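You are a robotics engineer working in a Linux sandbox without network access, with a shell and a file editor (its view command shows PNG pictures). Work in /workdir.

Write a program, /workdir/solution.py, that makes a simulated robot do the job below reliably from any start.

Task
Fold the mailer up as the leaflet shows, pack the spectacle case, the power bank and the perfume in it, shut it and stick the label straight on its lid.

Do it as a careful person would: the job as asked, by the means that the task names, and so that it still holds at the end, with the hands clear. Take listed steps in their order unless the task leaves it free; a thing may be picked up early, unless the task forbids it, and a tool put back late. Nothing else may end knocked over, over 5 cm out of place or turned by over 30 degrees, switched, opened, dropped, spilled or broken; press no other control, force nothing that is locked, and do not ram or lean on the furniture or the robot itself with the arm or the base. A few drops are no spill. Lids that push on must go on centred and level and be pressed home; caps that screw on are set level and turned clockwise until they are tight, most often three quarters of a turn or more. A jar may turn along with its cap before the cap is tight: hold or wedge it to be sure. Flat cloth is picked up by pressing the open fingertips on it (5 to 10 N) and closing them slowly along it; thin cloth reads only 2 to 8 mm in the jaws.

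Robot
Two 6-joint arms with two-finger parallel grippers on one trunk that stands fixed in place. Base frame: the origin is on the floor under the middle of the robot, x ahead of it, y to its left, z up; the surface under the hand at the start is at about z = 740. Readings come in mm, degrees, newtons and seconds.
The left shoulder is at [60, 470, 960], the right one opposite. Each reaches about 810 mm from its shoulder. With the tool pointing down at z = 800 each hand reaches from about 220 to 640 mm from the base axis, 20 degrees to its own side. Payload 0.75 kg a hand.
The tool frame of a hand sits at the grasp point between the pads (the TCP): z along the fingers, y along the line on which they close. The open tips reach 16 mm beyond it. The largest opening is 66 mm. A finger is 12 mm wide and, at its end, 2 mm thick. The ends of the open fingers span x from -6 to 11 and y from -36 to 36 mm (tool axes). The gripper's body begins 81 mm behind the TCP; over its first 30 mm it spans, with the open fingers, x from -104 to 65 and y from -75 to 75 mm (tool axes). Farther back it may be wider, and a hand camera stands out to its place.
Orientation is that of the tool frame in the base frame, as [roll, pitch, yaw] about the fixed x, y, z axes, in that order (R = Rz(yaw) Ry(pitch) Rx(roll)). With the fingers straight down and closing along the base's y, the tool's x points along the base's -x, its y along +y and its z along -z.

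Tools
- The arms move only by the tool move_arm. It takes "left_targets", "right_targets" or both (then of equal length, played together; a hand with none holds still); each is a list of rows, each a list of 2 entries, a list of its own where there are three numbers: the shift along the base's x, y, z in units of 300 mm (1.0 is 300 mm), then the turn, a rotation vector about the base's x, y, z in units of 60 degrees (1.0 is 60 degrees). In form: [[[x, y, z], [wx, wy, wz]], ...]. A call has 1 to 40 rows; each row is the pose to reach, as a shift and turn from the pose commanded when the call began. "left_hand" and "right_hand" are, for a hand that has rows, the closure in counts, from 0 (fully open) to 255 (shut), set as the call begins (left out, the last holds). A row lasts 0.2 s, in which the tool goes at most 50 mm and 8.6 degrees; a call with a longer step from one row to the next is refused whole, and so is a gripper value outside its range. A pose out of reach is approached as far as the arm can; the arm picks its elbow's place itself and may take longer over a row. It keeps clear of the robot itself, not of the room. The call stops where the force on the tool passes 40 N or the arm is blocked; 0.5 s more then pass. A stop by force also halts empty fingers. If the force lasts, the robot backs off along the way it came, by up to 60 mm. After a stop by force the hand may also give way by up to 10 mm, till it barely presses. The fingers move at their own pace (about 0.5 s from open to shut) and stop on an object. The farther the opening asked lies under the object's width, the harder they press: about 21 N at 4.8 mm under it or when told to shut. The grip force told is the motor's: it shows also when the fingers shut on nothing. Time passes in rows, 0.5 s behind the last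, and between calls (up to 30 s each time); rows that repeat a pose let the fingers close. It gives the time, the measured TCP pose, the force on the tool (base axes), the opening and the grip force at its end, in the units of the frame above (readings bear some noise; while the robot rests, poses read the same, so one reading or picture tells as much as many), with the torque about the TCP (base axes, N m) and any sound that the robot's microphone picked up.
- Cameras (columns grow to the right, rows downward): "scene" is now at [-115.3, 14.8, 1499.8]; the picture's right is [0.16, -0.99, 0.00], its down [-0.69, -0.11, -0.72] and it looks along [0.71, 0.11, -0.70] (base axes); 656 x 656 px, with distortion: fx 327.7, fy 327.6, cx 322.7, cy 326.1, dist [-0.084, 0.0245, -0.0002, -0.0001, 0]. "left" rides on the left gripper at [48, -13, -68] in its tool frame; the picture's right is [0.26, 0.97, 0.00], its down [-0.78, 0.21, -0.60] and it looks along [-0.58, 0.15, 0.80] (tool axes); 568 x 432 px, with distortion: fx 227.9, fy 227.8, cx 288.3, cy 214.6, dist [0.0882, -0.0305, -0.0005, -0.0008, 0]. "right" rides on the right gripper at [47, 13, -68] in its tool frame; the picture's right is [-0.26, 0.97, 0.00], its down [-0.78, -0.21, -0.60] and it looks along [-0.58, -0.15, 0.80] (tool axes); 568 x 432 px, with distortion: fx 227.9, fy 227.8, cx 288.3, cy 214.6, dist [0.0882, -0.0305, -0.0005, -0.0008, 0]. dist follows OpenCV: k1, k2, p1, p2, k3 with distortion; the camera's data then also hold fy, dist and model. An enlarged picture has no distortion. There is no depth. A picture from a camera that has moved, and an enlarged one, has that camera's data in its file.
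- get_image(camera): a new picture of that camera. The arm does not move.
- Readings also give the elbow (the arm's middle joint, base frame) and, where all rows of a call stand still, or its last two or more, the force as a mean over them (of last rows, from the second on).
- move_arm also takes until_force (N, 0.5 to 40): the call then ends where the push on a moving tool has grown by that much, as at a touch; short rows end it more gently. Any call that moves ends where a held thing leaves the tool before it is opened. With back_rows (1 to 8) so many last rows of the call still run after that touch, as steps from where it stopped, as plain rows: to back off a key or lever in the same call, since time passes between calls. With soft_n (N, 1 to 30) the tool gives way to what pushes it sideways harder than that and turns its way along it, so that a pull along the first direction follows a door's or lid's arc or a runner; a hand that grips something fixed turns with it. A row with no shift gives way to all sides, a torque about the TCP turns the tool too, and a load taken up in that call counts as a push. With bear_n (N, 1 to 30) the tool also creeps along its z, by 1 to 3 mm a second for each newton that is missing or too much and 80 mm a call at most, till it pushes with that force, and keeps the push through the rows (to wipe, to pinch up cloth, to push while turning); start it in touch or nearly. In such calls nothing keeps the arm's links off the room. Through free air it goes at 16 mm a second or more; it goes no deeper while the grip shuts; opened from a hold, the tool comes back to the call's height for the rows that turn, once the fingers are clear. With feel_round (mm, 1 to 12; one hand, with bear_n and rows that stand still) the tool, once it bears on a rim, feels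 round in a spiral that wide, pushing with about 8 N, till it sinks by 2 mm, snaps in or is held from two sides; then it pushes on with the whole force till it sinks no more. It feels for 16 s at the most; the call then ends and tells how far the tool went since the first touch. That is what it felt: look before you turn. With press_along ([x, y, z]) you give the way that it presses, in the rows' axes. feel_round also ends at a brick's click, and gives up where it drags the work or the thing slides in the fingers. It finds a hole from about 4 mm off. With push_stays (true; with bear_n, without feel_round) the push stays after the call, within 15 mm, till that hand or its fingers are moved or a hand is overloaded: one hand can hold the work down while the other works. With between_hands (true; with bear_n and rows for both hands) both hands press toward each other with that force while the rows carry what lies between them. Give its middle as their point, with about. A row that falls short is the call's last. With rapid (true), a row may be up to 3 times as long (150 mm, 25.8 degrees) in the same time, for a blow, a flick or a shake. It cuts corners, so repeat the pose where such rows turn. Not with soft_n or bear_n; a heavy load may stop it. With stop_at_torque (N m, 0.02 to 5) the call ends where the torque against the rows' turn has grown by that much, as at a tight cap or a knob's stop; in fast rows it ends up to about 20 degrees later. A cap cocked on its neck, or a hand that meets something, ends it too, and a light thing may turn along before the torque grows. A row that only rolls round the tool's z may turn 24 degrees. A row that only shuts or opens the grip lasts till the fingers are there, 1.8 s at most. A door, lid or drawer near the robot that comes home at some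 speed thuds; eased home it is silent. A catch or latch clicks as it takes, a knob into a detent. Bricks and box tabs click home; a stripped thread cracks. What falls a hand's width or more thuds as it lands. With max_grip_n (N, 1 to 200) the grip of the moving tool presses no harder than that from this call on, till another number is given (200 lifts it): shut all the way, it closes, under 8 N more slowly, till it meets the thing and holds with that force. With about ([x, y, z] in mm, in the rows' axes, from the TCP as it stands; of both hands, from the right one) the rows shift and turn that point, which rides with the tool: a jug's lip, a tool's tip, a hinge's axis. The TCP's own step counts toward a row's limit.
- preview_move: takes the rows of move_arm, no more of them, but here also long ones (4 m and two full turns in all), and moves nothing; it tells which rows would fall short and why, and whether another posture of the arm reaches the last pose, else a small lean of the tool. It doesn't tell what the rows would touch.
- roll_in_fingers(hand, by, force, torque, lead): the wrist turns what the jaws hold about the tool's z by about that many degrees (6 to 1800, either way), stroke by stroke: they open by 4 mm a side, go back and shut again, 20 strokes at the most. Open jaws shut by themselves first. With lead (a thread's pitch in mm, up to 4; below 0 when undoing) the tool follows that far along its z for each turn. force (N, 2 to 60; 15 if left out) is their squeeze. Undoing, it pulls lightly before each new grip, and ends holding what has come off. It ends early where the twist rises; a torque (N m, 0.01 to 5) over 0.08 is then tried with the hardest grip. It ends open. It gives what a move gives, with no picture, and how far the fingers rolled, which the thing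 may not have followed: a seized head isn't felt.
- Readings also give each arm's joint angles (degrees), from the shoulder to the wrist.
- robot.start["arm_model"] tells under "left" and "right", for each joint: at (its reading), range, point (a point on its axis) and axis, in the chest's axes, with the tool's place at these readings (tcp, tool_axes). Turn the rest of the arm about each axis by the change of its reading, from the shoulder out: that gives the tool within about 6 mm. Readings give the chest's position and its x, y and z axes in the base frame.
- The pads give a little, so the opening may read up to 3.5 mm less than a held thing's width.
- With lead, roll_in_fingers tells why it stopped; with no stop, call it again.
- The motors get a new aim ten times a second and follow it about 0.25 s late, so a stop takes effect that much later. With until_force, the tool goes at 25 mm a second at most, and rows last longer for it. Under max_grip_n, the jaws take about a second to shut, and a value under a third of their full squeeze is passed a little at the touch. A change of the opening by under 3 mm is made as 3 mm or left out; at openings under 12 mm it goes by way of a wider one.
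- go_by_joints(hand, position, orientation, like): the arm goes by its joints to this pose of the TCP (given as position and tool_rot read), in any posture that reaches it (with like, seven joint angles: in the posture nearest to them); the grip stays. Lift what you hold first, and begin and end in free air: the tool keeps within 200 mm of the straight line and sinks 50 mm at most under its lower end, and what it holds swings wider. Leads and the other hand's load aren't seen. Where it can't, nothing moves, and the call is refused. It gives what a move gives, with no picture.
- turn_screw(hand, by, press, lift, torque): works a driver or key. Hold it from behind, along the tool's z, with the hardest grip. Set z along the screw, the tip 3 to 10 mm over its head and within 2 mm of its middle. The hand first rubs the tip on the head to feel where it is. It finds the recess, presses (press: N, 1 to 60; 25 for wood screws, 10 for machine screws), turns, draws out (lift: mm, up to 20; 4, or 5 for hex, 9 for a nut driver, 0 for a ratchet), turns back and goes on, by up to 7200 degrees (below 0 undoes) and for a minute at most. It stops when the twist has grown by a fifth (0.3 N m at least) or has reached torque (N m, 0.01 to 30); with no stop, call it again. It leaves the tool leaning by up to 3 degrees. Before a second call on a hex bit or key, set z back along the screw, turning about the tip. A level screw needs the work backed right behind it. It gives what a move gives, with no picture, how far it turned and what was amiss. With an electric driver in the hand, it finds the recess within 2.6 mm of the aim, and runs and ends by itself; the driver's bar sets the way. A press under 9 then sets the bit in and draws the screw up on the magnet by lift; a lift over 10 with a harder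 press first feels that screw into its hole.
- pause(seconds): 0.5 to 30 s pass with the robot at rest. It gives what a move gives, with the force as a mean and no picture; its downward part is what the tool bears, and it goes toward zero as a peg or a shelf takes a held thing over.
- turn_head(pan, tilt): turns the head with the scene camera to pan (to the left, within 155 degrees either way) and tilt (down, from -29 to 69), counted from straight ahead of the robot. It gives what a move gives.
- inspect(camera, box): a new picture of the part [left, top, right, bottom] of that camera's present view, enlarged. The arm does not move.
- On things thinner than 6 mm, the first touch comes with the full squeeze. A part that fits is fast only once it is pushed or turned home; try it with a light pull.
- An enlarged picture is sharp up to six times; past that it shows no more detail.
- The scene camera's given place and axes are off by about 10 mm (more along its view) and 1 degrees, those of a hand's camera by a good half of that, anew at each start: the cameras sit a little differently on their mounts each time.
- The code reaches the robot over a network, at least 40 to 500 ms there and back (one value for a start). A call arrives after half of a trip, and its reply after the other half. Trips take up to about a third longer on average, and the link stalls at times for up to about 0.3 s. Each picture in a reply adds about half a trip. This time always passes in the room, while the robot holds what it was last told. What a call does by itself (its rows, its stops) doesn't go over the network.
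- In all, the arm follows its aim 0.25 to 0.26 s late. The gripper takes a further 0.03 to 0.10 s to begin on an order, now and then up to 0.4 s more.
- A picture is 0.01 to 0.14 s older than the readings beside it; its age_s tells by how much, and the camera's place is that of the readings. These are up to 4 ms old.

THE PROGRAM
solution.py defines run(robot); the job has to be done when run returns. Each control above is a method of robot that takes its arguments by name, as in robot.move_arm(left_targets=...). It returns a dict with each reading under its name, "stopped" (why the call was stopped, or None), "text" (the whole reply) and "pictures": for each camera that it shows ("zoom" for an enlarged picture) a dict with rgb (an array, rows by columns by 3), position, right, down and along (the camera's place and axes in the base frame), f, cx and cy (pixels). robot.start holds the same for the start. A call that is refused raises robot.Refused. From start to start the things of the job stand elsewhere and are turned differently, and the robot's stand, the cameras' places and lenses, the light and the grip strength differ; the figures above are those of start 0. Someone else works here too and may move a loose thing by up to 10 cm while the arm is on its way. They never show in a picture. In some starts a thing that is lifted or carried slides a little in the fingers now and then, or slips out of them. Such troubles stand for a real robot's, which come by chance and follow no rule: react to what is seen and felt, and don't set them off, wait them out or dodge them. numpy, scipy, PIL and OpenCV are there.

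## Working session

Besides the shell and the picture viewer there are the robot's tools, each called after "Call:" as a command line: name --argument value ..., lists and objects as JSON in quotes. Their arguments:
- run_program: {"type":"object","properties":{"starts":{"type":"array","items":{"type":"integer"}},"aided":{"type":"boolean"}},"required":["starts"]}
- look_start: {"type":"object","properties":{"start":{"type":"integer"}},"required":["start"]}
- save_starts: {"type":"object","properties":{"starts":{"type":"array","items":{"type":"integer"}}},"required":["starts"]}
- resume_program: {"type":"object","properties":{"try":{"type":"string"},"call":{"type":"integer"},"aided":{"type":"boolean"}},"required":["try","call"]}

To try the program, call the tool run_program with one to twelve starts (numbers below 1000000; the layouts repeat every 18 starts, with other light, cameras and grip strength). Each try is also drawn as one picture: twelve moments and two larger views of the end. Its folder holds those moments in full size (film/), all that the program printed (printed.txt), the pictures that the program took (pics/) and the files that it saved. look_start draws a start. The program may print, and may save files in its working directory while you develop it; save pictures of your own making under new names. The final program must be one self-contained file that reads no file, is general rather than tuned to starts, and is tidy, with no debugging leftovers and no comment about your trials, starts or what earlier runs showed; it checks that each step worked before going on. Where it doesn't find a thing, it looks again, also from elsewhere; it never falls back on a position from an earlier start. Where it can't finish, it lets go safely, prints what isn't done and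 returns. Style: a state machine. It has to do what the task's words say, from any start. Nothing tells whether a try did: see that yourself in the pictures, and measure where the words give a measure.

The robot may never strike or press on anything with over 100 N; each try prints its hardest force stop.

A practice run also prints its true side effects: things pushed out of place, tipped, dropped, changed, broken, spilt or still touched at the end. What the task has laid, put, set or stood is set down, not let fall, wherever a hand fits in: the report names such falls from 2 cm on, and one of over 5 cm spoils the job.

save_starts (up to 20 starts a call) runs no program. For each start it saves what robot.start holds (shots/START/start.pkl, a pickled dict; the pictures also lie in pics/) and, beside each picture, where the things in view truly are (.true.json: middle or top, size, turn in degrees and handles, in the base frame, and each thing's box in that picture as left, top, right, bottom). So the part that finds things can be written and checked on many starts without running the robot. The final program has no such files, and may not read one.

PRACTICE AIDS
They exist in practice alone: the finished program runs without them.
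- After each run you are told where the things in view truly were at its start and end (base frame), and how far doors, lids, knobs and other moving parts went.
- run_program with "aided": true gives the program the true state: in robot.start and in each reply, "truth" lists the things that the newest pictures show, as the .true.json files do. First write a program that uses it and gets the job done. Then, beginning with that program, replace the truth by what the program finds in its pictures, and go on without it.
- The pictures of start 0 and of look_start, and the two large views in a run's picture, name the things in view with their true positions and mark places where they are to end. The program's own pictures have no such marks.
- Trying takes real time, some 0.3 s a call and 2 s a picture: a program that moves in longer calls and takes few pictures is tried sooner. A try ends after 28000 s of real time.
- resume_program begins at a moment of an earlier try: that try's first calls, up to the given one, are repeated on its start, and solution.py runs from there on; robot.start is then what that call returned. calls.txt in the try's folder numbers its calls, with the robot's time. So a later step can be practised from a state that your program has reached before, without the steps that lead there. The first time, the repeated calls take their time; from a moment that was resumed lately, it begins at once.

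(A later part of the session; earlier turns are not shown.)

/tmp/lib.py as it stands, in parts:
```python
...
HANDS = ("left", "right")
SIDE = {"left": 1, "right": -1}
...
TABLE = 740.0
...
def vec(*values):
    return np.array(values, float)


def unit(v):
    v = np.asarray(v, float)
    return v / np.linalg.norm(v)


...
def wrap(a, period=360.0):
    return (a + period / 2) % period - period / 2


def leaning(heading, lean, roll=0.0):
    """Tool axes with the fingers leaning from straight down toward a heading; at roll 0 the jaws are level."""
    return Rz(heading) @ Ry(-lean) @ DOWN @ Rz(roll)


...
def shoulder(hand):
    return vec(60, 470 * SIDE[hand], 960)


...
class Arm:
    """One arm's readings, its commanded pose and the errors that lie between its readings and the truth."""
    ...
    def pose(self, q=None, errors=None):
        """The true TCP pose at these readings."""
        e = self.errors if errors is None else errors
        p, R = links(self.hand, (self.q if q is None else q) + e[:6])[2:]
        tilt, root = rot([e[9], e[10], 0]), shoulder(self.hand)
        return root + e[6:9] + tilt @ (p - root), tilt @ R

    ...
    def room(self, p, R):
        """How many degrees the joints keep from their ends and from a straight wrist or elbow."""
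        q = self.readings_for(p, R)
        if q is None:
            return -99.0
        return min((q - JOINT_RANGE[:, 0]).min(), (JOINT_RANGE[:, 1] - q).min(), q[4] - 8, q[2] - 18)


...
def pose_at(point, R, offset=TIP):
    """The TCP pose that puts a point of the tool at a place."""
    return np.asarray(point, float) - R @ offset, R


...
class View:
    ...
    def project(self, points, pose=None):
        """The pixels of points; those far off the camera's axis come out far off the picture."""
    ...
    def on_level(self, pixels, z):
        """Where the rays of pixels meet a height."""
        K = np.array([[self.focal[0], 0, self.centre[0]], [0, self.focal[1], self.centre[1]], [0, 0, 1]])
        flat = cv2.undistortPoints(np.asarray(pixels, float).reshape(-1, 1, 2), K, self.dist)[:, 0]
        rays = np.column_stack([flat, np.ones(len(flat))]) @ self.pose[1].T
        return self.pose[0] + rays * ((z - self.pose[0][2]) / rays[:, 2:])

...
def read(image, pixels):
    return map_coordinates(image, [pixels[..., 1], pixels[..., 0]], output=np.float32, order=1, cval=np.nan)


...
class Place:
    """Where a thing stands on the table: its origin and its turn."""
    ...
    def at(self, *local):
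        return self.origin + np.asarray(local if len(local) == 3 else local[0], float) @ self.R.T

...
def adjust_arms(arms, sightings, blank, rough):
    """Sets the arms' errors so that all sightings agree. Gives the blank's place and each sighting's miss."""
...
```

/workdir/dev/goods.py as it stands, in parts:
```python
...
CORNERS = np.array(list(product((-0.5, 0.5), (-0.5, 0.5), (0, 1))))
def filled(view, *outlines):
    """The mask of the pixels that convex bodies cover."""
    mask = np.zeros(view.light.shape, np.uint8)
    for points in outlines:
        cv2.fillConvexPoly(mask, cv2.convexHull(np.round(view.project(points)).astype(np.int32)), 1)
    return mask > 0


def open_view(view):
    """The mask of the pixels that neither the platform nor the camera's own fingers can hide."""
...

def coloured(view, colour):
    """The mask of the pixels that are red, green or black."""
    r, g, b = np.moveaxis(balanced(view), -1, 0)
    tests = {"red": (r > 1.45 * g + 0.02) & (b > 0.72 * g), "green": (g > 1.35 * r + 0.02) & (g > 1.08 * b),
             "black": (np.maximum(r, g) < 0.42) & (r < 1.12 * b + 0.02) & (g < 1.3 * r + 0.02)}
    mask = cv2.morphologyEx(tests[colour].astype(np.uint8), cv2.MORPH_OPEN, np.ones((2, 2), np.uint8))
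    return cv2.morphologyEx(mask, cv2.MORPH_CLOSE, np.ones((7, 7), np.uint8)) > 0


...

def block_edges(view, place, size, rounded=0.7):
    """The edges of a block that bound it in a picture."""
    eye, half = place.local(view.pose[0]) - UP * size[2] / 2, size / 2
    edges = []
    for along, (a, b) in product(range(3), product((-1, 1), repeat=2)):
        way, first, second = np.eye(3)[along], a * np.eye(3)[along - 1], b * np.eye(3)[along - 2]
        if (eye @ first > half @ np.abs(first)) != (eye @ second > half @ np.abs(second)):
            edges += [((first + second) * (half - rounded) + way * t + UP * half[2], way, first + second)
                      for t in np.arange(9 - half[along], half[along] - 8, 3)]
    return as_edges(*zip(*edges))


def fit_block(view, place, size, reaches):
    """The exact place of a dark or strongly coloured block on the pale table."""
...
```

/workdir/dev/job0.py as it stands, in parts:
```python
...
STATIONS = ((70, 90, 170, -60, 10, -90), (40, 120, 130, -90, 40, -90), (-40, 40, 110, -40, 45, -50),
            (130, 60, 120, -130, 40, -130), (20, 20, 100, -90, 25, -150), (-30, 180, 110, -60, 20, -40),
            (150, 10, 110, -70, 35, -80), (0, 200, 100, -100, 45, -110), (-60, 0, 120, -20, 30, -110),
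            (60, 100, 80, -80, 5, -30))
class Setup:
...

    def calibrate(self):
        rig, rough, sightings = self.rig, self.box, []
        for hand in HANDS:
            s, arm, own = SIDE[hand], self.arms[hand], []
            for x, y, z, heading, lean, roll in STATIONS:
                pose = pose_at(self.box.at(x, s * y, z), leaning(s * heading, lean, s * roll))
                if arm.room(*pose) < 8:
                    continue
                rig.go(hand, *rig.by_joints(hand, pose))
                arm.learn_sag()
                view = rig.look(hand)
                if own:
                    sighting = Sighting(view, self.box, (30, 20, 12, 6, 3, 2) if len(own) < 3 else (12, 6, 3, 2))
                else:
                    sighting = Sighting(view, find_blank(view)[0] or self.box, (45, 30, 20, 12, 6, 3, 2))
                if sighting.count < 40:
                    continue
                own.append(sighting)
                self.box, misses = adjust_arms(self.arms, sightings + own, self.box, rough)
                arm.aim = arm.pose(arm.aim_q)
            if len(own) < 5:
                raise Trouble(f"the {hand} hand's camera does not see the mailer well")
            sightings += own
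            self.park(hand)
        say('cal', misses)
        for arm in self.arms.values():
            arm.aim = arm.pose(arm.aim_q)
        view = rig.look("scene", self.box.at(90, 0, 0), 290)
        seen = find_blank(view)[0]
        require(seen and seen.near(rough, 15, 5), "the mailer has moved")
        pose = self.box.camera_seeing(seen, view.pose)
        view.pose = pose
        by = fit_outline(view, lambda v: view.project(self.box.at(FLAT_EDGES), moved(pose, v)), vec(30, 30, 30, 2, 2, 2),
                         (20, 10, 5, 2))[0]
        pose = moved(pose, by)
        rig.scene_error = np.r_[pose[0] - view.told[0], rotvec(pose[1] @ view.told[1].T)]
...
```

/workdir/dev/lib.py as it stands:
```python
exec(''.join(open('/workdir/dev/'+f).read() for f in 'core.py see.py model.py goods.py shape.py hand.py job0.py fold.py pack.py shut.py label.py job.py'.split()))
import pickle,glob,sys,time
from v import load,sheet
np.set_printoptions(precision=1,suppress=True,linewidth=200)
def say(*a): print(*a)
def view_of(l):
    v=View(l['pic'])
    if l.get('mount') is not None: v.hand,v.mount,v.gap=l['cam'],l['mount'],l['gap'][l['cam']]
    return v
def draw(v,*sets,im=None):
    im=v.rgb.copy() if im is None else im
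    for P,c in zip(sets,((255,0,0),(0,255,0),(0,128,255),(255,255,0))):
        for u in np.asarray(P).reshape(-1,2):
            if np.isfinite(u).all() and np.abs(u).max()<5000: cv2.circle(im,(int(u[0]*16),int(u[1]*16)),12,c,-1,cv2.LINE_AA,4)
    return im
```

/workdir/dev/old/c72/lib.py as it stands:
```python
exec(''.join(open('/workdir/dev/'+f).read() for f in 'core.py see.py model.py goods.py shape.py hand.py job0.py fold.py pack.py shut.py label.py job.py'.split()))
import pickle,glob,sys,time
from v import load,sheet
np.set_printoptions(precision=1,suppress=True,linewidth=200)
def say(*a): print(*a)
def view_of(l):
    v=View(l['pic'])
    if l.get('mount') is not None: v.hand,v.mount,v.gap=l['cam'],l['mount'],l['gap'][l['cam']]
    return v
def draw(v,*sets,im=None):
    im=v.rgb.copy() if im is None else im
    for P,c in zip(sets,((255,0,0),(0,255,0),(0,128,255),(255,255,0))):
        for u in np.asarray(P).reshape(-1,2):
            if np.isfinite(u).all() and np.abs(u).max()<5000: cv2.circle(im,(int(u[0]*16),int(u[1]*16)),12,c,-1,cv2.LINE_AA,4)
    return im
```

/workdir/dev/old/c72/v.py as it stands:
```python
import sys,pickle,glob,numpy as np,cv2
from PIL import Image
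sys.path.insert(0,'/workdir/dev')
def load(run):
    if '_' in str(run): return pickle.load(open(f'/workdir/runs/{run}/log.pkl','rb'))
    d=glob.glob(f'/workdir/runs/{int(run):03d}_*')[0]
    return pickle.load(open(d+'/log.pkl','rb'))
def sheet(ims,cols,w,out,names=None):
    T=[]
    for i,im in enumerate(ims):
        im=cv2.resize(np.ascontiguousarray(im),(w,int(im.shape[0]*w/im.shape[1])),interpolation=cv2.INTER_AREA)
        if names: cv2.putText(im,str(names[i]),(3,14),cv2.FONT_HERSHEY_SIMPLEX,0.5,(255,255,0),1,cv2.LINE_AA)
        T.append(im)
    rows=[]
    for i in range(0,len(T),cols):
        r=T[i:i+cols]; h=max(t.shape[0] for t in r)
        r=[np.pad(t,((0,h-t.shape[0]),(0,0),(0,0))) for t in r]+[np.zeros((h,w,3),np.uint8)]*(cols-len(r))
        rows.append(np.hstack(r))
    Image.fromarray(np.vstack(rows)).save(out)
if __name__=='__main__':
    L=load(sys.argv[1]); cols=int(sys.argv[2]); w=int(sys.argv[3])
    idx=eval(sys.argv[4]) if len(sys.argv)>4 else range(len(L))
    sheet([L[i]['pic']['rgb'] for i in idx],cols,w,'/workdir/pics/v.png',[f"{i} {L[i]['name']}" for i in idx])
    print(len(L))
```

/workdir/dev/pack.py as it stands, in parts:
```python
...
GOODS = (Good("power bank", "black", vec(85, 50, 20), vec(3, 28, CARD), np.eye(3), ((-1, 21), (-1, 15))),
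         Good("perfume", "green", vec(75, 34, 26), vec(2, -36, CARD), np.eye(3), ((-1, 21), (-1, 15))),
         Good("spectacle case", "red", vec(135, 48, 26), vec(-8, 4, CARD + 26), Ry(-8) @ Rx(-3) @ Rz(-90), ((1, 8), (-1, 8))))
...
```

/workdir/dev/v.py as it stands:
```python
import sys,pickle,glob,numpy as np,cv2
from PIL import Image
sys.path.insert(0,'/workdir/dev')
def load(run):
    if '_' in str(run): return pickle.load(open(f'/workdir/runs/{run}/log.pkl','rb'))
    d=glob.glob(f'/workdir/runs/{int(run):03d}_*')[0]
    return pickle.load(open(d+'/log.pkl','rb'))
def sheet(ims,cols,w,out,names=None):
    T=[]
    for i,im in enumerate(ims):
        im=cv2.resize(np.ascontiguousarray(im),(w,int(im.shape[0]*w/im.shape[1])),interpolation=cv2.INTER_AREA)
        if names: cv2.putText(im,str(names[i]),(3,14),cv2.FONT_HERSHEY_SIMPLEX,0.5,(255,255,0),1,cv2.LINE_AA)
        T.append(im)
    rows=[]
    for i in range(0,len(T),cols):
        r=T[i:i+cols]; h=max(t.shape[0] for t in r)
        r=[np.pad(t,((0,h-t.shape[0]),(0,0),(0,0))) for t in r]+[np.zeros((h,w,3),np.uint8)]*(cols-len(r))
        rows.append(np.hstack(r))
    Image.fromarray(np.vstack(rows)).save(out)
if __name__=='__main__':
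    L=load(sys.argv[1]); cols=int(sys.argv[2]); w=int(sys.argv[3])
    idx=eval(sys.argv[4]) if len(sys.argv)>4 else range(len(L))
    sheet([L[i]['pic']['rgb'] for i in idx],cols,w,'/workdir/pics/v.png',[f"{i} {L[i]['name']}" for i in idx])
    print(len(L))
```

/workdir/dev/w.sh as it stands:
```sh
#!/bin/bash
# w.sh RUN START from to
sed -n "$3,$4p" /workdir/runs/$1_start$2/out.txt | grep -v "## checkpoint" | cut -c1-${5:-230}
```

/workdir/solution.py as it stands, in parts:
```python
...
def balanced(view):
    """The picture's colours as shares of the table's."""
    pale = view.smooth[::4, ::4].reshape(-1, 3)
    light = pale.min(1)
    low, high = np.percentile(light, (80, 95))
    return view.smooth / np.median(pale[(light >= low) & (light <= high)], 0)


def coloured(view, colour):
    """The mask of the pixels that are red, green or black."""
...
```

```bash
cd /workdir/dev && python3 - <<'E'
exec(open('lib.py').read())
L=load('076_start1'); ims=[]
for i in (19,20,21):
    v=view_of(L[i]); m=coloured(v,'green'); im=v.rgb.copy(); ims.append(im); im2=im.copy(); im2[m]=(255,0,255); ims.append(im2)
    t=L[i]['truth']['perfume']; u=v.project(vec(*t['centre'])+[0,0,13]); B=balanced(v); print(i,u,B[int(u[1]),int(u[0])].round(2).tolist(), v.rgb[int(u[1]),int(u[0])])
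    print(np.round(B[int(u[1])-12:int(u[1])+13:6,int(u[0])]*100))
sheet(ims,4,400,'/workdir/pics/v.png')
E
```

```text
19 [253.  358.3] [0.7099999785423279, 0.8399999737739563, 0.7400000095367432] [101 123  91]
[[94. 94. 94.]
 [81. 88. 86.]
 [71. 84. 74.]
 [59. 75. 67.]
 [52. 74. 69.]]
20 [296.5 153.7] [0.7200000286102295, 0.8500000238418579, 0.800000011920929] [109 130 112]
[[117. 124. 121.]
 [ 98. 105.  96.]
 [ 72.  85.  80.]
 [ 59.  76.  72.]
 [ 58.  74.  64.]]
21 [399.2 192.9] [0.27000001072883606, 0.5400000214576721, 0.4300000071525574] [50 98 72]
[[28. 54. 42.]
 [67. 84. 62.]
 [27. 54. 43.]
 [52. 67. 54.]
 [94. 95. 94.]]
```

View /workdir/pics/v.png

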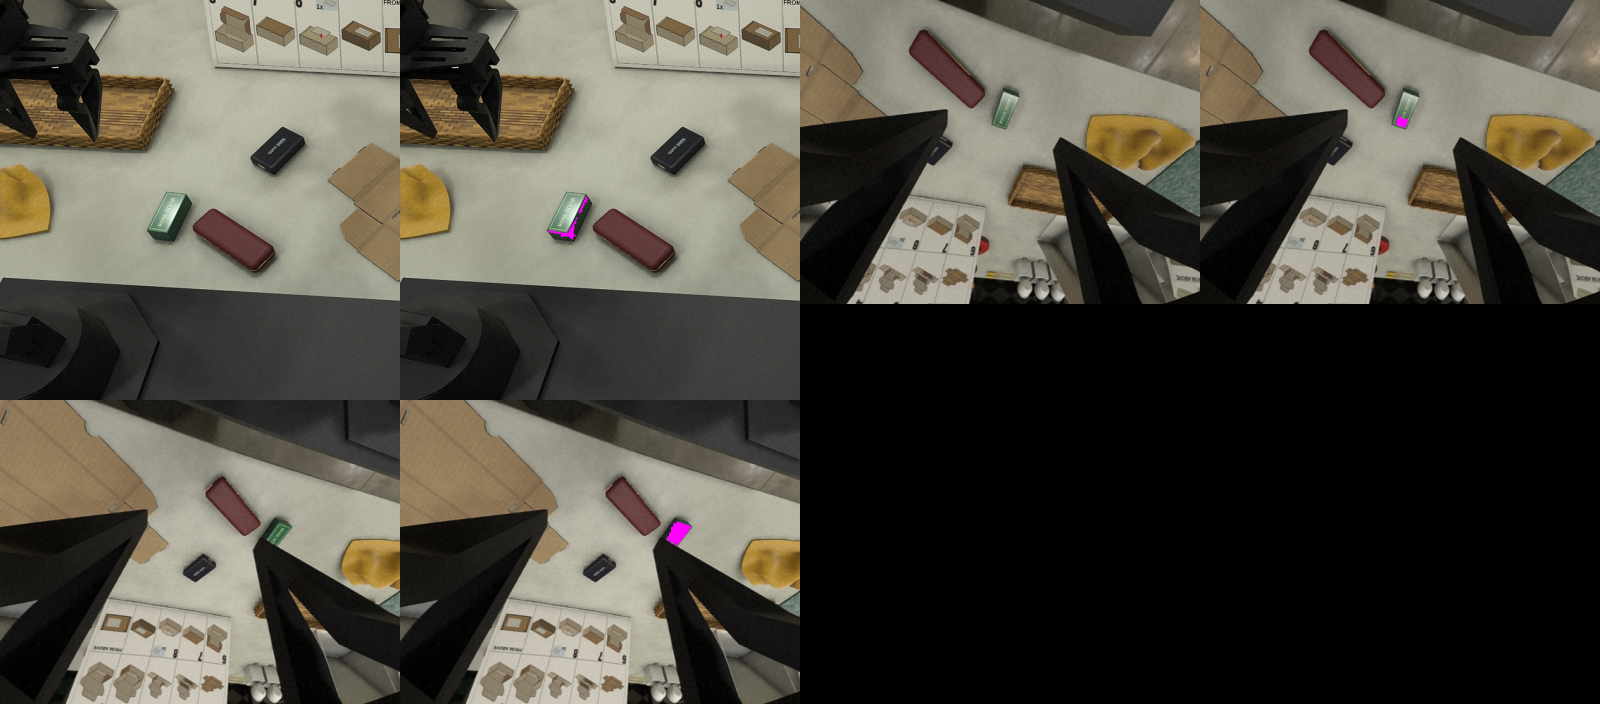

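```bash
cd /workdir/dev && cp goods.py old/goods_076.py && python3 - <<'E'
s=open('goods.py').read()
a=s.index('def coloured('); b=s.index('def block_edges(')
s=s[:a]+'''def coloured(view, colour, glare=False):
    """The mask of the pixels that are red, green or black; with glare, also of those that a highlight has paled."""
    r, g, b = np.moveaxis(balanced(view), -1, 0)
    plain = {"red": (r > 1.45 * g + 0.02) & (b > 0.72 * g), "green": (g > 1.35 * r + 0.02) & (g > 1.08 * b),
             "black": (np.maximum(r, g) < 0.42) & (r < 1.12 * b + 0.02) & (g < 1.3 * r + 0.02)}
    paled = {"red": (r > g + 0.1) & (b > g - 0.05), "green": (g > r + 0.05) & (g > b + 0.01),
             "black": (np.maximum(r, g) < 0.62) & (r < b + 0.02) & (g < r + 0.04)}
    mask = plain[colour] | (paled[colour] & glare)
    mask = cv2.morphologyEx(mask.astype(np.uint8), cv2.MORPH_OPEN, np.ones((2, 2), np.uint8))
    return cv2.morphologyEx(mask, cv2.MORPH_CLOSE, np.ones((7, 7), np.uint8)) > 0


def blobs_of(view, colour, free):
    """The convex masks of the larger patches of a colour, without and with what glare has paled."""
    plain = coloured(view, colour) & free
    for mask in (plain, coloured(view, colour, glare=True) & free):
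        count, labels, stats, _ = cv2.connectedComponentsWithStats(mask.astype(np.uint8))
        for index in sorted(range(1, count), key=lambda k: -stats[k, cv2.CC_STAT_AREA])[:8]:
            patch, blob = labels == index, np.zeros(mask.shape, np.uint8)
            if plain[patch].mean() > 0.1:
                yield cv2.fillConvexPoly(blob, cv2.convexHull(cv2.findNonZero(patch.astype(np.uint8))), 1) > 0


def find_block(view, colour, size, likely):
    """The block of this colour and size that stands where likely holds: how well it agrees (up to 1) and its rough place."""
    free, best = open_view(view), (0.0, None)
    for blob in blobs_of(view, colour, free):
        x, y, _ = view.on_level(np.argwhere(blob).mean(0)[::-1], TABLE + size[2] / 2)[0]
        for angle in range(0, 180, 6) if likely(x, y) else ():
            place = Place(x, y, angle)
            shape = filled(view, place.at(CORNERS * size)) & free
            score = (shape & blob).sum() / (shape | blob).sum()
            if score > best[0]:
                best = score, place
    return best


'''+s[b:]
open('goods.py','w').write(s)
E
cat > t38.py <<'E'
exec(open('lib.py').read())
for d in sorted(glob.glob('../runs/07[126]_start*')):
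    L=load(d[8:]); seen=set()
    for i,l in enumerate(L):
        if not (l['name'].startswith(('find the other','pack')) and (l['cam']=='left' or l['cam']=='scene' and i<24)): continue
        v=view_of(l)
        for g in GOODS:
            if l['name'].startswith('pack') and g.name not in l['name']: continue
            t=l['truth'].get(g.name)
            if not t or t['t']!=l['now'] and l['cam']=='scene': continue
            key=(g.name,l['cam'],l['name'][:4],round(v.pose[0][2]/20),round(v.pose[0][1]/30))
            if key in seen or l['cam']=='scene' and abs(v.project(vec(390,410,740))[0]-328)>150: continue
            seen.add(key)
            c=vec(*t['centre'])
            lk=(lambda x,y:np.hypot(x-c[0],y-c[1])<140) if l['name'].startswith('pack') else (lambda x,y:150<x<750 and -100<y<750)
            t0=time.time(); sc,p=find_block(v,g.colour,g.size,lk)
            if p is None: print(d[8:],i,g.name,'none'); continue
            f=fit_block(v,p,g.size,(16,8,5,4) if l['cam']=='left' else (8,5,3))
            e=f.origin[:2]-c[:2]; ea=wrap(f.angle-t['yaw'],90)
            if sc<0.75 or np.abs(e).max()>12 or abs(ea)>4 or '076_start1'==d[8:]: print(d[8:],i,l['cam'],g.name,round(sc,2),e,round(ea,1),round(time.time()-t0,1))
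E
python3 t38.py
```

```text
071_start8 84 left power bank 0.87 [-13.2  -4.8] 0.4 0.1
072_start0 16 scene spectacle case 0.71 [-10.9  -3.7] 1.0 0.1
072_start0 69 left power bank 0.83 [-28.5 -20.1] 0.4 0.2
072_start0 83 left spectacle case 0.74 [-4.5  1.9] 0.7 0.1
072_start16 88 left spectacle case 0.69 [4.3 0.5] 0.3 0.1
072_start16 89 left spectacle case 0.63 [5.  2.7] 0.3 0.1
072_start16 90 left spectacle case 0.71 [4.5 1.8] -0.0 0.1
072_start16 92 left spectacle case 0.74 [4.6 1.9] 0.1 0.1
072_start3 20 scene spectacle case 0.23 [ 2.3 21.5] 0.3 0.2
072_start3 23 left power bank 0.62 [-0.5  3.1] -0.2 0.1
072_start3 23 perfume none
072_start3 77 left power bank 0.79 [ 18.4 -15.6] 1.1 0.1
072_start5 19 scene spectacle case 0.72 [-9.  2.] 0.7 0.1
072_start8 19 scene spectacle case 0.72 [-1.5  1.8] -4.4 0.1
076_start1 18 scene power bank 0.94 [ 10.5 -13.8] 2.5 0.2
076_start1 18 scene perfume 0.92 [ 14.4 -14. ] -1.0 0.1
076_start1 18 scene spectacle case 0.77 [ 12.9 -12. ] -5.8 0.1
076_start1 20 left power bank 0.42 [-295.1  181.4] -17.6 0.1
076_start1 20 left perfume 0.77 [ 9.6 -6.7] -0.5 0.1
076_start1 20 left spectacle case 0.71 [12.8 -3.1] 0.1 0.1
076_start1 21 left power bank 0.92 [ 6.3 -8.6] -1.0 0.2
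076_start1 21 left perfume 0.44 [-7.1 11.3] -19.9 0.1
076_start1 21 left spectacle case 0.83 [10.3 -3.9] -2.4 0.1
076_start1 22 left power bank 0.58 [ 8.2 -7.6] -0.9 0.1
076_start1 22 left perfume 0.78 [11.3 -6.2] -1.5 0.1
076_start1 22 left spectacle case 0.81 [ 9.1 -5. ] -1.7 0.1
076_start10 19 scene power bank 0.96 [12.  5.] -1.1 0.2
076_start10 19 scene spectacle case 0.78 [11.3 -1.3] 5.7 0.1
076_start2 18 scene power bank 0.96 [  3.6 -13.3] 0.4 0.2
076_start2 18 scene perfume 0.94 [  6.9 -14. ] -0.1 0.1
076_start2 18 scene spectacle case 0.85 [  3.3 -12.6] -0.8 0.1
076_start2 70 left spectacle case 0.69 [ -0.6 -10.8] 1.3 0.1
076_start4 20 scene spectacle case 0.74 [-1.3 -9.4] -0.0 0.1
076_start9 18 scene perfume 0.93 [12.1 -2.9] -0.3 0.1
076_start9 67 left perfume 0.89 [13.2 -1. ] -0.1 0.1
076_start9 73 left spectacle case 0.74 [10.8  0.2] -0.1 0.1
076_start9 74 left spectacle case 0.87 [-2.9 14.5] 0.5 0.1
```

```bash
cd /workdir/dev && cat see.py; python3 v.py 076_start6 4 400 "range(7,13)"
```

```text
# ---------------------------------------------------------------- pictures

class View:
    """A picture with the place of its camera as told and as believed."""

    def __init__(self, picture):
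        self.rgb = picture["rgb"]
        self.focal = vec(picture["f"], picture.get("fy", picture["f"]))
        self.centre = vec(picture["cx"], picture["cy"])
        self.dist = np.array(picture.get("dist", np.zeros(5)), float)
        self.told = np.array(picture["position"], float), np.column_stack([picture[k] for k in ("right", "down", "along")])
        self.pose, self.hand = self.told, None
        smooth = cv2.GaussianBlur(self.rgb.astype(np.float32), (0, 0), 0.8)
        self.smooth, self.light = smooth, smooth.mean(-1)
        self.brown = (smooth[..., 0] - smooth[..., 2]) / (smooth[..., 0] + smooth[..., 2] + 40)

    def project(self, points, pose=None):
        """The pixels of points; those far off the camera's axis come out far off the picture."""
        p, R = pose or self.pose
        local = (np.asarray(points, float) - p) @ R
        depth = np.maximum(local[..., 2], 0.05 * np.linalg.norm(local, axis=-1))
        x, y = local[..., 0] / depth, local[..., 1] / depth
        r2, d = np.minimum(x * x + y * y, 3.2), self.dist
        k = 1 + d[0] * r2 + d[1] * r2 * r2
        bent = np.stack([x * k + 2 * d[2] * x * y + d[3] * (r2 + 2 * x * x),
                         y * k + d[2] * (r2 + 2 * y * y) + 2 * d[3] * x * y], -1)
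        return self.centre + self.focal * bent

    def on_level(self, pixels, z):
        """Where the rays of pixels meet a height."""
        K = np.array([[self.focal[0], 0, self.centre[0]], [0, self.focal[1], self.centre[1]], [0, 0, 1]])
        flat = cv2.undistortPoints(np.asarray(pixels, float).reshape(-1, 1, 2), K, self.dist)[:, 0]
        rays = np.column_stack([flat, np.ones(len(flat))]) @ self.pose[1].T
        return self.pose[0] + rays * ((z - self.pose[0][2]) / rays[:, 2:])

    def sample(self, image, points):
        """The values of an image at the pixels of points, NaN outside it."""
        u = self.project(points)
        if image.ndim == 3:
            return np.stack([read(image[..., k], u) for k in range(3)], -1)
        return read(image, u)


def read(image, pixels):
    return map_coordinates(image, [pixels[..., 1], pixels[..., 0]], output=np.float32, order=1, cval=np.nan)


def moved(pose, by):
    """A pose shifted and turned along the base's axes."""
    return pose[0] + by[:3], rot(by[3:]) @ pose[1]


def level_grid(low, high, z, step):
    """Points on a level: rows go along x, columns along y."""
    x, y = np.meshgrid(np.arange(low[0], high[0], step), np.arange(low[1], high[1], step), indexing="ij")
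    return np.stack([x, y, np.full(x.shape, float(z))], -1)


def as_edges(points, along, outward):
    """Edges as three sets of points: on the edges, a little along them and a little outside."""
    return np.array([points, np.add(points, 0.5 * np.array(along)), np.add(points, 0.5 * np.array(outward))])


def across(pixels):
    """The way outward across edges, from the pixels of their three sets of points."""
    n = (pixels[1] - pixels[0])[:, ::-1] * [-1, 1]
    n /= np.linalg.norm(n, axis=1, keepdims=True) + 1e-9
    return n * np.sign(((pixels[2] - pixels[0]) * n).sum(1, keepdims=True) + 1e-12)


def steps_across(image, u, n, reach, usable=None):
    """Seeks, across each edge, the steepest drop of an image. Gives its pixels and its height."""
    steps = np.arange(-reach - 6, reach + 6.01, 0.5)
    line = u[:, None] + n[:, None] * steps[None, :, None]
    values = read(image, line)
    drop = np.nan_to_num(values[:, 10:-14] - values[:, 14:-10])
    if usable is not None:
        usable = read(usable.astype(np.float32), line) > 0.5
        drop *= usable[:, 24:] & usable[:, :-24]
    steps, rows = steps[12:-12], np.arange(len(u))
    k = np.argmax(drop * (1 - 0.3 * np.abs(steps) / reach), 1)
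    before, best, after = (drop[rows, np.clip(k + i, 0, len(steps) - 1)] for i in (-1, 0, 1))
    fine = steps[k] + 0.25 * np.clip((before - after) / (before + after - 2 * best - 1e-9), -1, 1)
    return u + n * fine[:, None], best


def card_steps(view, u, n, reach):
    """Seeks the steps from brown card to a pale ground. Gives their pixels and which were found."""
    found, height = steps_across(view.brown, u, n, reach, view.light > 48)
    return found, height > 0.035


def fit_outline(view, pixels_for, spread, reaches, seek=card_steps):
    """Finds the values at which edges lie on those of a picture; pixels_for turns values into the edges' pixels.

    Gives the values, their information matrix and which edge points agree."""
    values = np.zeros(len(spread))
    for reach in reaches:
        pixels = pixels_for(values)
        n = across(pixels)
        found, ok = seek(view, pixels[0], n, reach)

        def misses(v):
            return np.r_[((pixels_for(v)[0] - found) * n).sum(1) * ok, 0.5 * v / spread]

        fit = least_squares(misses, values, loss="soft_l1" if reach > 10 else "cauchy", f_scale=max(0.5, reach / 6),
                            max_nfev=12)
        values = fit.x
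    return values, fit.jac.T @ fit.jac / 0.25, ok & (np.abs(fit.fun[:-len(spread)]) < 0.4 * reaches[-1])


def fit_place(view, place, edges, reaches, seek=card_steps, spread=vec(20, 20, 8)):
    """Shifts and turns a place till edges that go with it lie on those of a picture. Gives it and the share that agrees."""
    by, _, agree = fit_outline(view, lambda v: view.project(place.changed(v).at(edges)), spread, reaches, seek)
    return place.changed(by), agree.mean()


# ---------------------------------------------------------------- the flat blank

CARD = 2.8
BLANK = [[(-121.5, 12), (-121.5, 94), (-119.6, 96), (-118, 124), (-104, 148), (-66.5, 148), (-62.3, 144)],
         [(-60.3, 150), (-60.3, 160)], [(-56, 162), (-53, 226), (-44, 226)], [(-18, 226), (18, 226)],
         [(44, 226), (53, 226), (56, 162)], [(62.3, 144), (66.5, 148), (104, 148), (118, 124), (119.6, 98)],
         [(128, 99), (130.5, 104), (137, 112.7), (147, 122.4), (161, 132), (174.5, 140), (211.5, 140), (231, 87.5)],
         [(240, 82), (274, 82), (281, 80.5), (288, 76), (293, 69), (295, 61), (295, 0)]]
SLOTS = [line for x in (-43.5, 18.5) for line in ([(x, 88.3), (x + 25, 88.3)], [(x + 25, 93), (x, 93)])]


def edges_of(lines, z, step=6.0):
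    """Points along lines and their mirror images, with the way along and the way out (to the left of a line)."""
    points, along, outward = [], [], []
    for line in lines:
        for a, b in zip(np.array(line, float), np.array(line[1:], float)):
            count, d = max(1, int(np.linalg.norm(b - a) / step)), unit(b - a)
            for t in (np.arange(count) + 0.5) / count:
                for s in (1, -1):
                    points.append([*((a + t * (b - a)) * [1, s]), z])
                    along.append([d[0], s * d[1], 0])
                    outward.append([-d[1], s * d[0], 0])
    return as_edges(points, along, outward)


class Place:
    """Where a thing stands on the table: its origin and its turn."""

    def __init__(self, x, y, angle, z=TABLE):
        self.origin, self.angle, self.R = vec(x, y, z), angle, Rz(angle)

    def at(self, *local):
        return self.origin + self.way(*local)

    def way(self, *local):
        return np.asarray(local if len(local) == 3 else local[0], float) @ self.R.T

    def local(self, points):
        return (points - self.origin) @ self.R

    def changed(self, by):
        """This place shifted along x and y, turned and, with a fourth value, raised."""
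        return Place(self.origin[0] + by[0], self.origin[1] + by[1], self.angle + by[2], self.origin[2] + sum(by[3:]))

    def near(self, other, distance, turn, period=360):
        return np.linalg.norm(self.origin - other.origin) < distance and abs(wrap(self.angle - other.angle, period)) < turn

    def camera_seeing(self, other, pose):
        """The camera pose from which this place looks as the other does from the given pose."""
        return self.at(other.local(pose[0])), self.R @ other.R.T @ pose[1]


def find_blank(view):
    """The rough place of the flat blank in a wide picture and how well its shape agrees (up to 1)."""
    step, half = 6.0, 52
    grid = level_grid((-150, -700), (1050, 800), TABLE, step)
    brown, light = view.sample(view.brown, grid), view.sample(view.light, grid)
    seen = np.nan_to_num(light) > 80
    pale = np.percentile(brown[seen], 25)
    card = np.where(seen, np.where((brown > pale + 0.09) & (brown < pale + 0.3), 1, -1), 0).astype(np.float32)
    side = np.array([point for line in BLANK for point in line])
    shape = np.vstack([side, side[::-1] * [1, -1]])
    best = 0.0, None
    for angle in range(-180, 180, 3):
        mask = np.zeros((2 * half + 1,) * 2, np.uint8)
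        cv2.fillPoly(mask, [np.round((shape @ Rz(angle)[:2, :2].T)[:, ::-1] / step + half).astype(np.int32)], 1)
        pattern = 2.0 * mask - cv2.dilate(mask, np.ones((9, 9), np.uint8))
        score = cv2.matchTemplate(card, pattern.astype(np.float32), cv2.TM_CCORR) / np.abs(pattern).sum()
        row, column = np.unravel_index(np.argmax(score), score.shape)
        if score[row, column] > best[0]:
            best = score[row, column], Place(*grid[row + half, column + half, :2], angle)
    return best[1], best[0]


# ---------------------------------------------------------------- calibration

FLAT_EDGES = edges_of(BLANK + SLOTS, CARD)
ARM_SPREAD = vec(3, 3, 3, 3, 3, 3, 6, 6, 6, 0.6, 0.6, 6, 6, 6, 0.6, 0.6, 0.6)
POSE_SPREAD = vec(15, 15, 15, 4, 4, 4)
POSE_FLOOR = vec(0.6, 0.6, 0.6, 0.15, 0.15, 0.15)


def hand_camera(arm, q, mount, errors=None):
    """The true pose of a hand's camera, from the joint readings and its told place on the tool."""
    e = arm.errors if errors is None else errors
    p, R = arm.pose(q, e)
    return p + R @ (mount[0] + e[11:14]), R @ rot(e[14:17]) @ mount[1]


class Sighting:
    """The pose of a hand's camera as measured against the flat blank."""

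    def __init__(self, view, blank, reaches):
        edges = blank.at(FLAT_EDGES)
        by, information, agree = fit_outline(view, lambda v: view.project(edges, moved(view.pose, v)), POSE_SPREAD, reaches)
        self.view, self.blank, self.pose, self.count = view, blank, moved(view.pose, by), agree.sum()
        self.weights = np.linalg.cholesky(np.linalg.inv(np.linalg.inv(information) + np.diag(POSE_FLOOR ** 2))).T

    def miss(self, arm, errors, blank):
        p, R = self.blank.camera_seeing(blank, hand_camera(arm, self.view.q, self.view.mount, errors))
        return self.weights @ np.r_[p - self.pose[0], np.degrees(cv2.Rodrigues(R @ self.pose[1].T)[0][:, 0])]


def adjust_arms(arms, sightings, blank, rough):
    """Sets the arms' errors so that all sightings agree. Gives the blank's place and each sighting's miss."""
    def parts(v):
        return {"left": v[:17], "right": v[17:34]}, rough.changed(v[34:])

    def misses(v):
        errors, place = parts(v)
        return np.concatenate([s.miss(arms[s.view.hand], errors[s.view.hand], place) for s in sightings]
                              + [v / np.r_[ARM_SPREAD, ARM_SPREAD, 15, 15, 2]])

    start = np.r_[arms["left"].errors, arms["right"].errors, (blank.origin - rough.origin)[:2], blank.angle - rough.angle]
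    fit = least_squares(misses, start, loss="soft_l1", f_scale=2.0, max_nfev=10)
    errors, place = parts(fit.x)
    for hand in HANDS:
        arms[hand].errors = errors[hand]
    return place, np.sqrt((fit.fun[:-37].reshape(-1, 6) ** 2).mean(1))
28
```

View /workdir/pics/v.png

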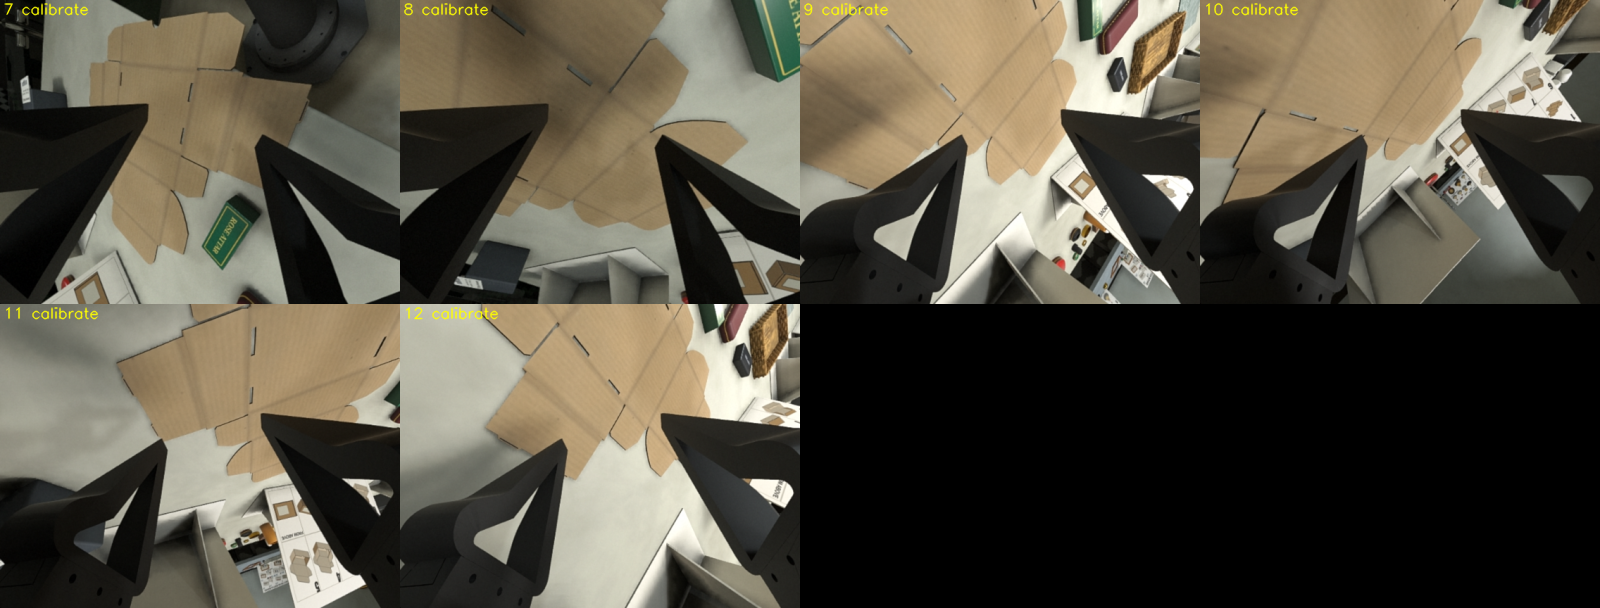

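```bash
cd /workdir/dev && cat t34.py | head -20; cp job0.py old/job0_076.py; python3 - <<'E'
s=open('job0.py').read()
s=s.replace('''            for x, y, z, heading, lean, roll in STATIONS:
                pose = pose_at(self.box.at(x, s * y, z), leaning(s * heading, lean, s * roll))
                if arm.room(*pose) < 8:
                    continue
''','''            for pose in self.stations(hand):
''')
s=s.replace("s, arm, own = SIDE[hand], self.arms[hand], []","arm, own = self.arms[hand], []")
s=s.replace('''    def calibrate(self):
''','''    def stations(self, hand):
        """The poses from which a hand looks at the blank, each drawn toward its shoulder as far as its reach asks."""
        s, home = SIDE[hand], unit((shoulder(hand) - self.box.origin) * [1, 1, 0])
        for x, y, z, heading, lean, roll in STATIONS:
            poses = [pose_at(self.box.at(x, s * y, z) + home * by, leaning(s * heading, lean, s * roll)) for by in (0, 30, 60, 90, 120)]
            yield from [pose for pose in poses if self.arms[hand].room(*pose) >= 8][:1]

    def calibrate(self):
''')
s=s.replace('''        say('cal', misses)
''','''        say('cal', misses)
        self.box, misses = adjust_arms(self.arms, [s for s, miss in zip(sightings, misses) if miss < 5], self.box, rough)
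        say('cal', misses)
''')
open('job0.py','w').write(s)
E
cat > t39.py <<'E'
exec(open('lib.py').read()); import json
class J(Setup):
    def __init__(s): s.arms={h:Arm(h) for h in HANDS}
for n in range(18):
    T={t['name']:t for t in json.load(open(glob.glob(f'../shots/{n}/pics/*scene.true.json')[0]))} if 0 else None
    d=pickle.load(open(f'../shots/{n}/start.pkl','rb'))
    f=sorted(glob.glob(f'../shots/{n}/**/*scene*.true.json',recursive=True))[0]; T=json.load(open(f)); T=T if isinstance(T,list) else T['things']
    m=[t for t in T if t['name']=='mailer'][0]; j=J(); j.box=Place(*m['centre'][:2],m['yaw']+90)
    P={h:list(j.stations(h)) for h in HANDS}
    print(n,j.box.origin[:2],round(j.box.angle),{h:(len(P[h]),round(min(map(off_platform,P[h])))) for h in HANDS})
E
python3 t39.py
```

```text
exec(open('t32.py').read().split("if __name__")[0])
for s,T in LAY.items():
    j=object.__new__(Job); j.stands={}; j.park=lambda *a:None
    j.seek_good=lambda g:Place(*T[g.name]['centre'][:2],T[g.name]['yaw'])
    j.seek_label=lambda:Place(*T['label']['centre'][:2],T['label']['yaw']+90)
    out=[]; say=lambda *a:out.append(f"{a[2][1]-STANDS[a[1]][0][1]:4.0f}/{a[3]:<4.0f}")
    j.do_plan(); print(f'{s:2d}',*out)
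0 [344. 144.] 5 {'left': (10, 25), 'right': (9, 30)}
1 [346.  21.] -35 {'left': (9, 27), 'right': (10, 18)}
2 [344.  54.] -32 {'left': (10, 22), 'right': (10, 21)}
3 [309.  -7.] -6 {'left': (10, 17), 'right': (10, 17)}
4 [301.  92.] -33 {'left': (10, 14), 'right': (10, 0)}
5 [298.   5.] 22 {'left': (10, 14), 'right': (10, 18)}
6 [369. 126.] 19 {'left': (10, 25), 'right': (8, 53)}
7 [281.  89.] -12 {'left': (9, 27), 'right': (10, 14)}
8 [331.  29.] 5 {'left': (10, 25), 'right': (10, 25)}
9 [306.  65.] 21 {'left': (9, 18), 'right': (10, 25)}
10 [291.  51.] 27 {'left': (9, 0), 'right': (10, 17)}
11 [349.  44.] -14 {'left': (9, 27), 'right': (10, 25)}
12 [276.  -5.] -21 {'left': (10, 14), 'right': (10, 0)}
13 [326. -34.] 18 {'left': (10, 17), 'right': (9, 27)}
14 [314.  44.] 0 {'left': (9, 27), 'right': (10, 17)}
15 [329. -27.] -24 {'left': (10, 27), 'right': (10, 18)}
16 [349.  13.] 24 {'left': (10, 25), 'right': (10, 27)}
17 [318. -25.] -18 {'left': (10, 25), 'right': (10, 17)}
```

```bash
cd /workdir/dev && ./w.sh 076 4 1 70 200 | sed -E 's/(llw|rlw)=[-0-9]+\?? ?//g' | grep -v "seek\|stand\|label" | tail -48
```

```text
## 1 calibrate 8.6 
cal [1.4 0.4 1.6 1.1 0.7 1.7 1.  1.  0.8 1.8 0.8 0.9 1.7 1.6 1.1 3.1 0.7 0.8]
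## 2 find the other things 98.3 
## 3 lift the lid 105.8 
   see 24 [302.5   2.9  11.9] [ 2.5 -5.1 -0.1] 0.007 lid=-1/-0? tilt 0
   see 25 [316.4  -1.8  19.1] [ 3.4 -5.8  0.1] 0.007 lid=-1/-0? tilt 0
   pry 2.5/6.8 2.8/6.0 2.6/5.0 2.8/-2.9 2.8/-3.0 2.8/-3.1 2.9/-3.2 2.7/-4.3 5.8/-4.8 8.8/-5.8 12.0/-5.9 14.4/-6.3 17.5/-6.4 19.5/-6.7 22.6/-6.7 25.8/-6.5 32.9/-43.5
   pried 26 l [176.8  86.9  32.9] F [ 1.8 -5.5 -2.1] g 65.6 [311.  -2.  21.] t 0
   lid l [232.6 114.5  23.6] F [-1.8  2.2  0.9] g 65.6
   see 27 [312.3  -7.2  20.9] [ 2.3 -4.2  0. ] 0.005 lid=-1/0 tilt 0
   pry 2.4/7.3 2.9/3.6 2.7/-3.0 2.6/-3.0 2.7/-3.4 2.6/-4.7 2.8/-5.2 8.3/-5.5 11.9/-5.7 15.1/-6.7 17.7/-6.9 21.1/-6.7 23.8/-6.9 27.7/-6.7 32.0/-7.1 35.2/-7.2 37.9/-6.9 40.5/-7.2 43.7/-7.2
   pried 28 l [204.5 112.1  43.7] F [ 8.7  0.1 -2.3] g 66.0 lid=23 [308. -10.  23.] t 0
   lid l [230.6 114.   38.1] F [-3.5  2.6  0.6] g 65.6
   see 29 [309.8 -14.1  23.3] [ 2.8 -3.1 -0.2] 0.003 lid=3/4 tilt 0
   see 30 [316.6  -4.   20.5] [ 3.6 -6.   0.2] 0.006 lid=4/4? tilt 0
## 4 raise the back wall 228.1 lid=4?
   level 3.1 [228.3 101.8   5.8]
   under l [210.8 106.    5.4] F [ 5.7 -3.  -2.9] g 66.0
   swept 31 l [ 24.2 102.1  97.7] F [6.3 1.4 5.1] g 66.0 bw=100 lid=16 [312.   1.  21.] t 0
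   see 32 [313.2  -1.6  20.9] [ 2.2 -1.6 -0.2] 0.010 back=47/45? tilt 0
## 5 lift the front wall 274.7 bw=45? lid=8?
   see 33 [406.2  13.3   2.1] [ 1.2 -3.7  0.1] 0.011 back=42/45? tilt 0
   see 34 [414.8  21.3  -2.5] [ 0.8 -3.7  0.1] 0.012 back=42/45? tilt 0
   pry 2.2/7.8 2.3/6.9 2.4/1.6 2.4/1.4 2.4/1.3 2.5/1.4 5.9/1.5 9.8/1.7 13.1/1.5 16.3/1.8 19.7/2.0 24.8/2.7 28.9/2.7 34.3/2.2
   pried 35 l [-115.2  -22.7   34.3] F [-13.1   4.8   1.8] g 66.0 bw=40 fw=30 lbe=-2? lid=7 [413.  24.  -3.] t 0
   see 36 [414.5  20.9  -2.9] [ 1.5 -3.1  0. ] 0.015 front=9/10 back=40/40 tilt 0
## 6 raise the front wall 328.9 bw=40 fw=10 lbe=-2? lid=7 
   level 4.3 [-127.2   20.4    8.4]
   under l [-121.6   19.8    9.1] F [-4.1  2.9  2.3] g 66.0
   swept 37 l [-26.6  20.9  35.2] F [-5.8  0.3  4.3] g 66.0 bw=41 fw=128 lbe=-1 lid=7? [425.  22.  -7.] t 0
   pressed l [-22.7  21.3  27.6] F [-4.8  4.7 17.7] g 65.4
   pressed l [-19.7  21.1  24.3] F [-9.1  8.8 28.7] g 65.6
   see 38 [426.1  18.5  -6.8] [ 1.1 -3.5  0.2] 0.018 back=43/41? front=55/82? tilt 0
   trouble 39 l [-63.8 275.7 159.4] F [ 4.9 -2.  -1.4] g 66.0 bw=41? fw=82? lbe=-1 lfe=-16 lid=7? rfe=-16 [425.  22.  -7.] t 0
   see 40 [426.1  18.4  -6.8] [ 1.1 -3.6  0.2] 0.018 front=55/82? back=43/41? tilt 0
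## 7 lift the front wall 366.6 bw=41? fw=82? lbe=-1 lfe=-16 lid=7? rfe=-16? 
   see 41 [415.7  23.7  -3.1] [ 0.7 -3.3  0.1] 0.017 back=42/41? tilt 0
## 8 raise the front wall 379.9 bw=41? fw=82? lbe=-1 lfe=-16? lid=7? rfe=-16? 
   level 6.5 [-127.4   20.    10.5]
   under l [-117.5   18.7   12.1] F [-2.6  3.4  2.8] g 65.6
   swept 42 l [-17.8  30.7  29.6] F [-3.9  3.8  2.6] g 65.6 bw=40 fw=25 lbe=-1 lfe=-2 lid=7? [411.  25.  -1.] t 0
   pressed l [-25.2  30.8   7.9] F [-3.1  2.9  1.9] g 65.6
   pressed l [-24.7  30.6   7. ] F [-10.7  11.3  22.9] g 66.0
   pressed l [-24.6  30.4   7. ] F [-15.2  14.2  28.2] g 66.0
   see 43 [413.9  19.4  -1. ] [ 2.9 -5.6  0.2] 0.037 back=38/40? front=27/26? tilt 2
   trouble 44 l [-21.5 279.  160.8] F [ 3.1 -1.7 -1.3] g 65.6 bw=40? fw=26? lbe=-1 lfe=-7 lid=7? rfe=-7? [411.  25.  -1.] t 2
END raise the front wall bw=40? fw=26? lbe=-1 lfe=-7 lid=7? rfe=-7? 
real 704 robot 425.1 calls 263
```

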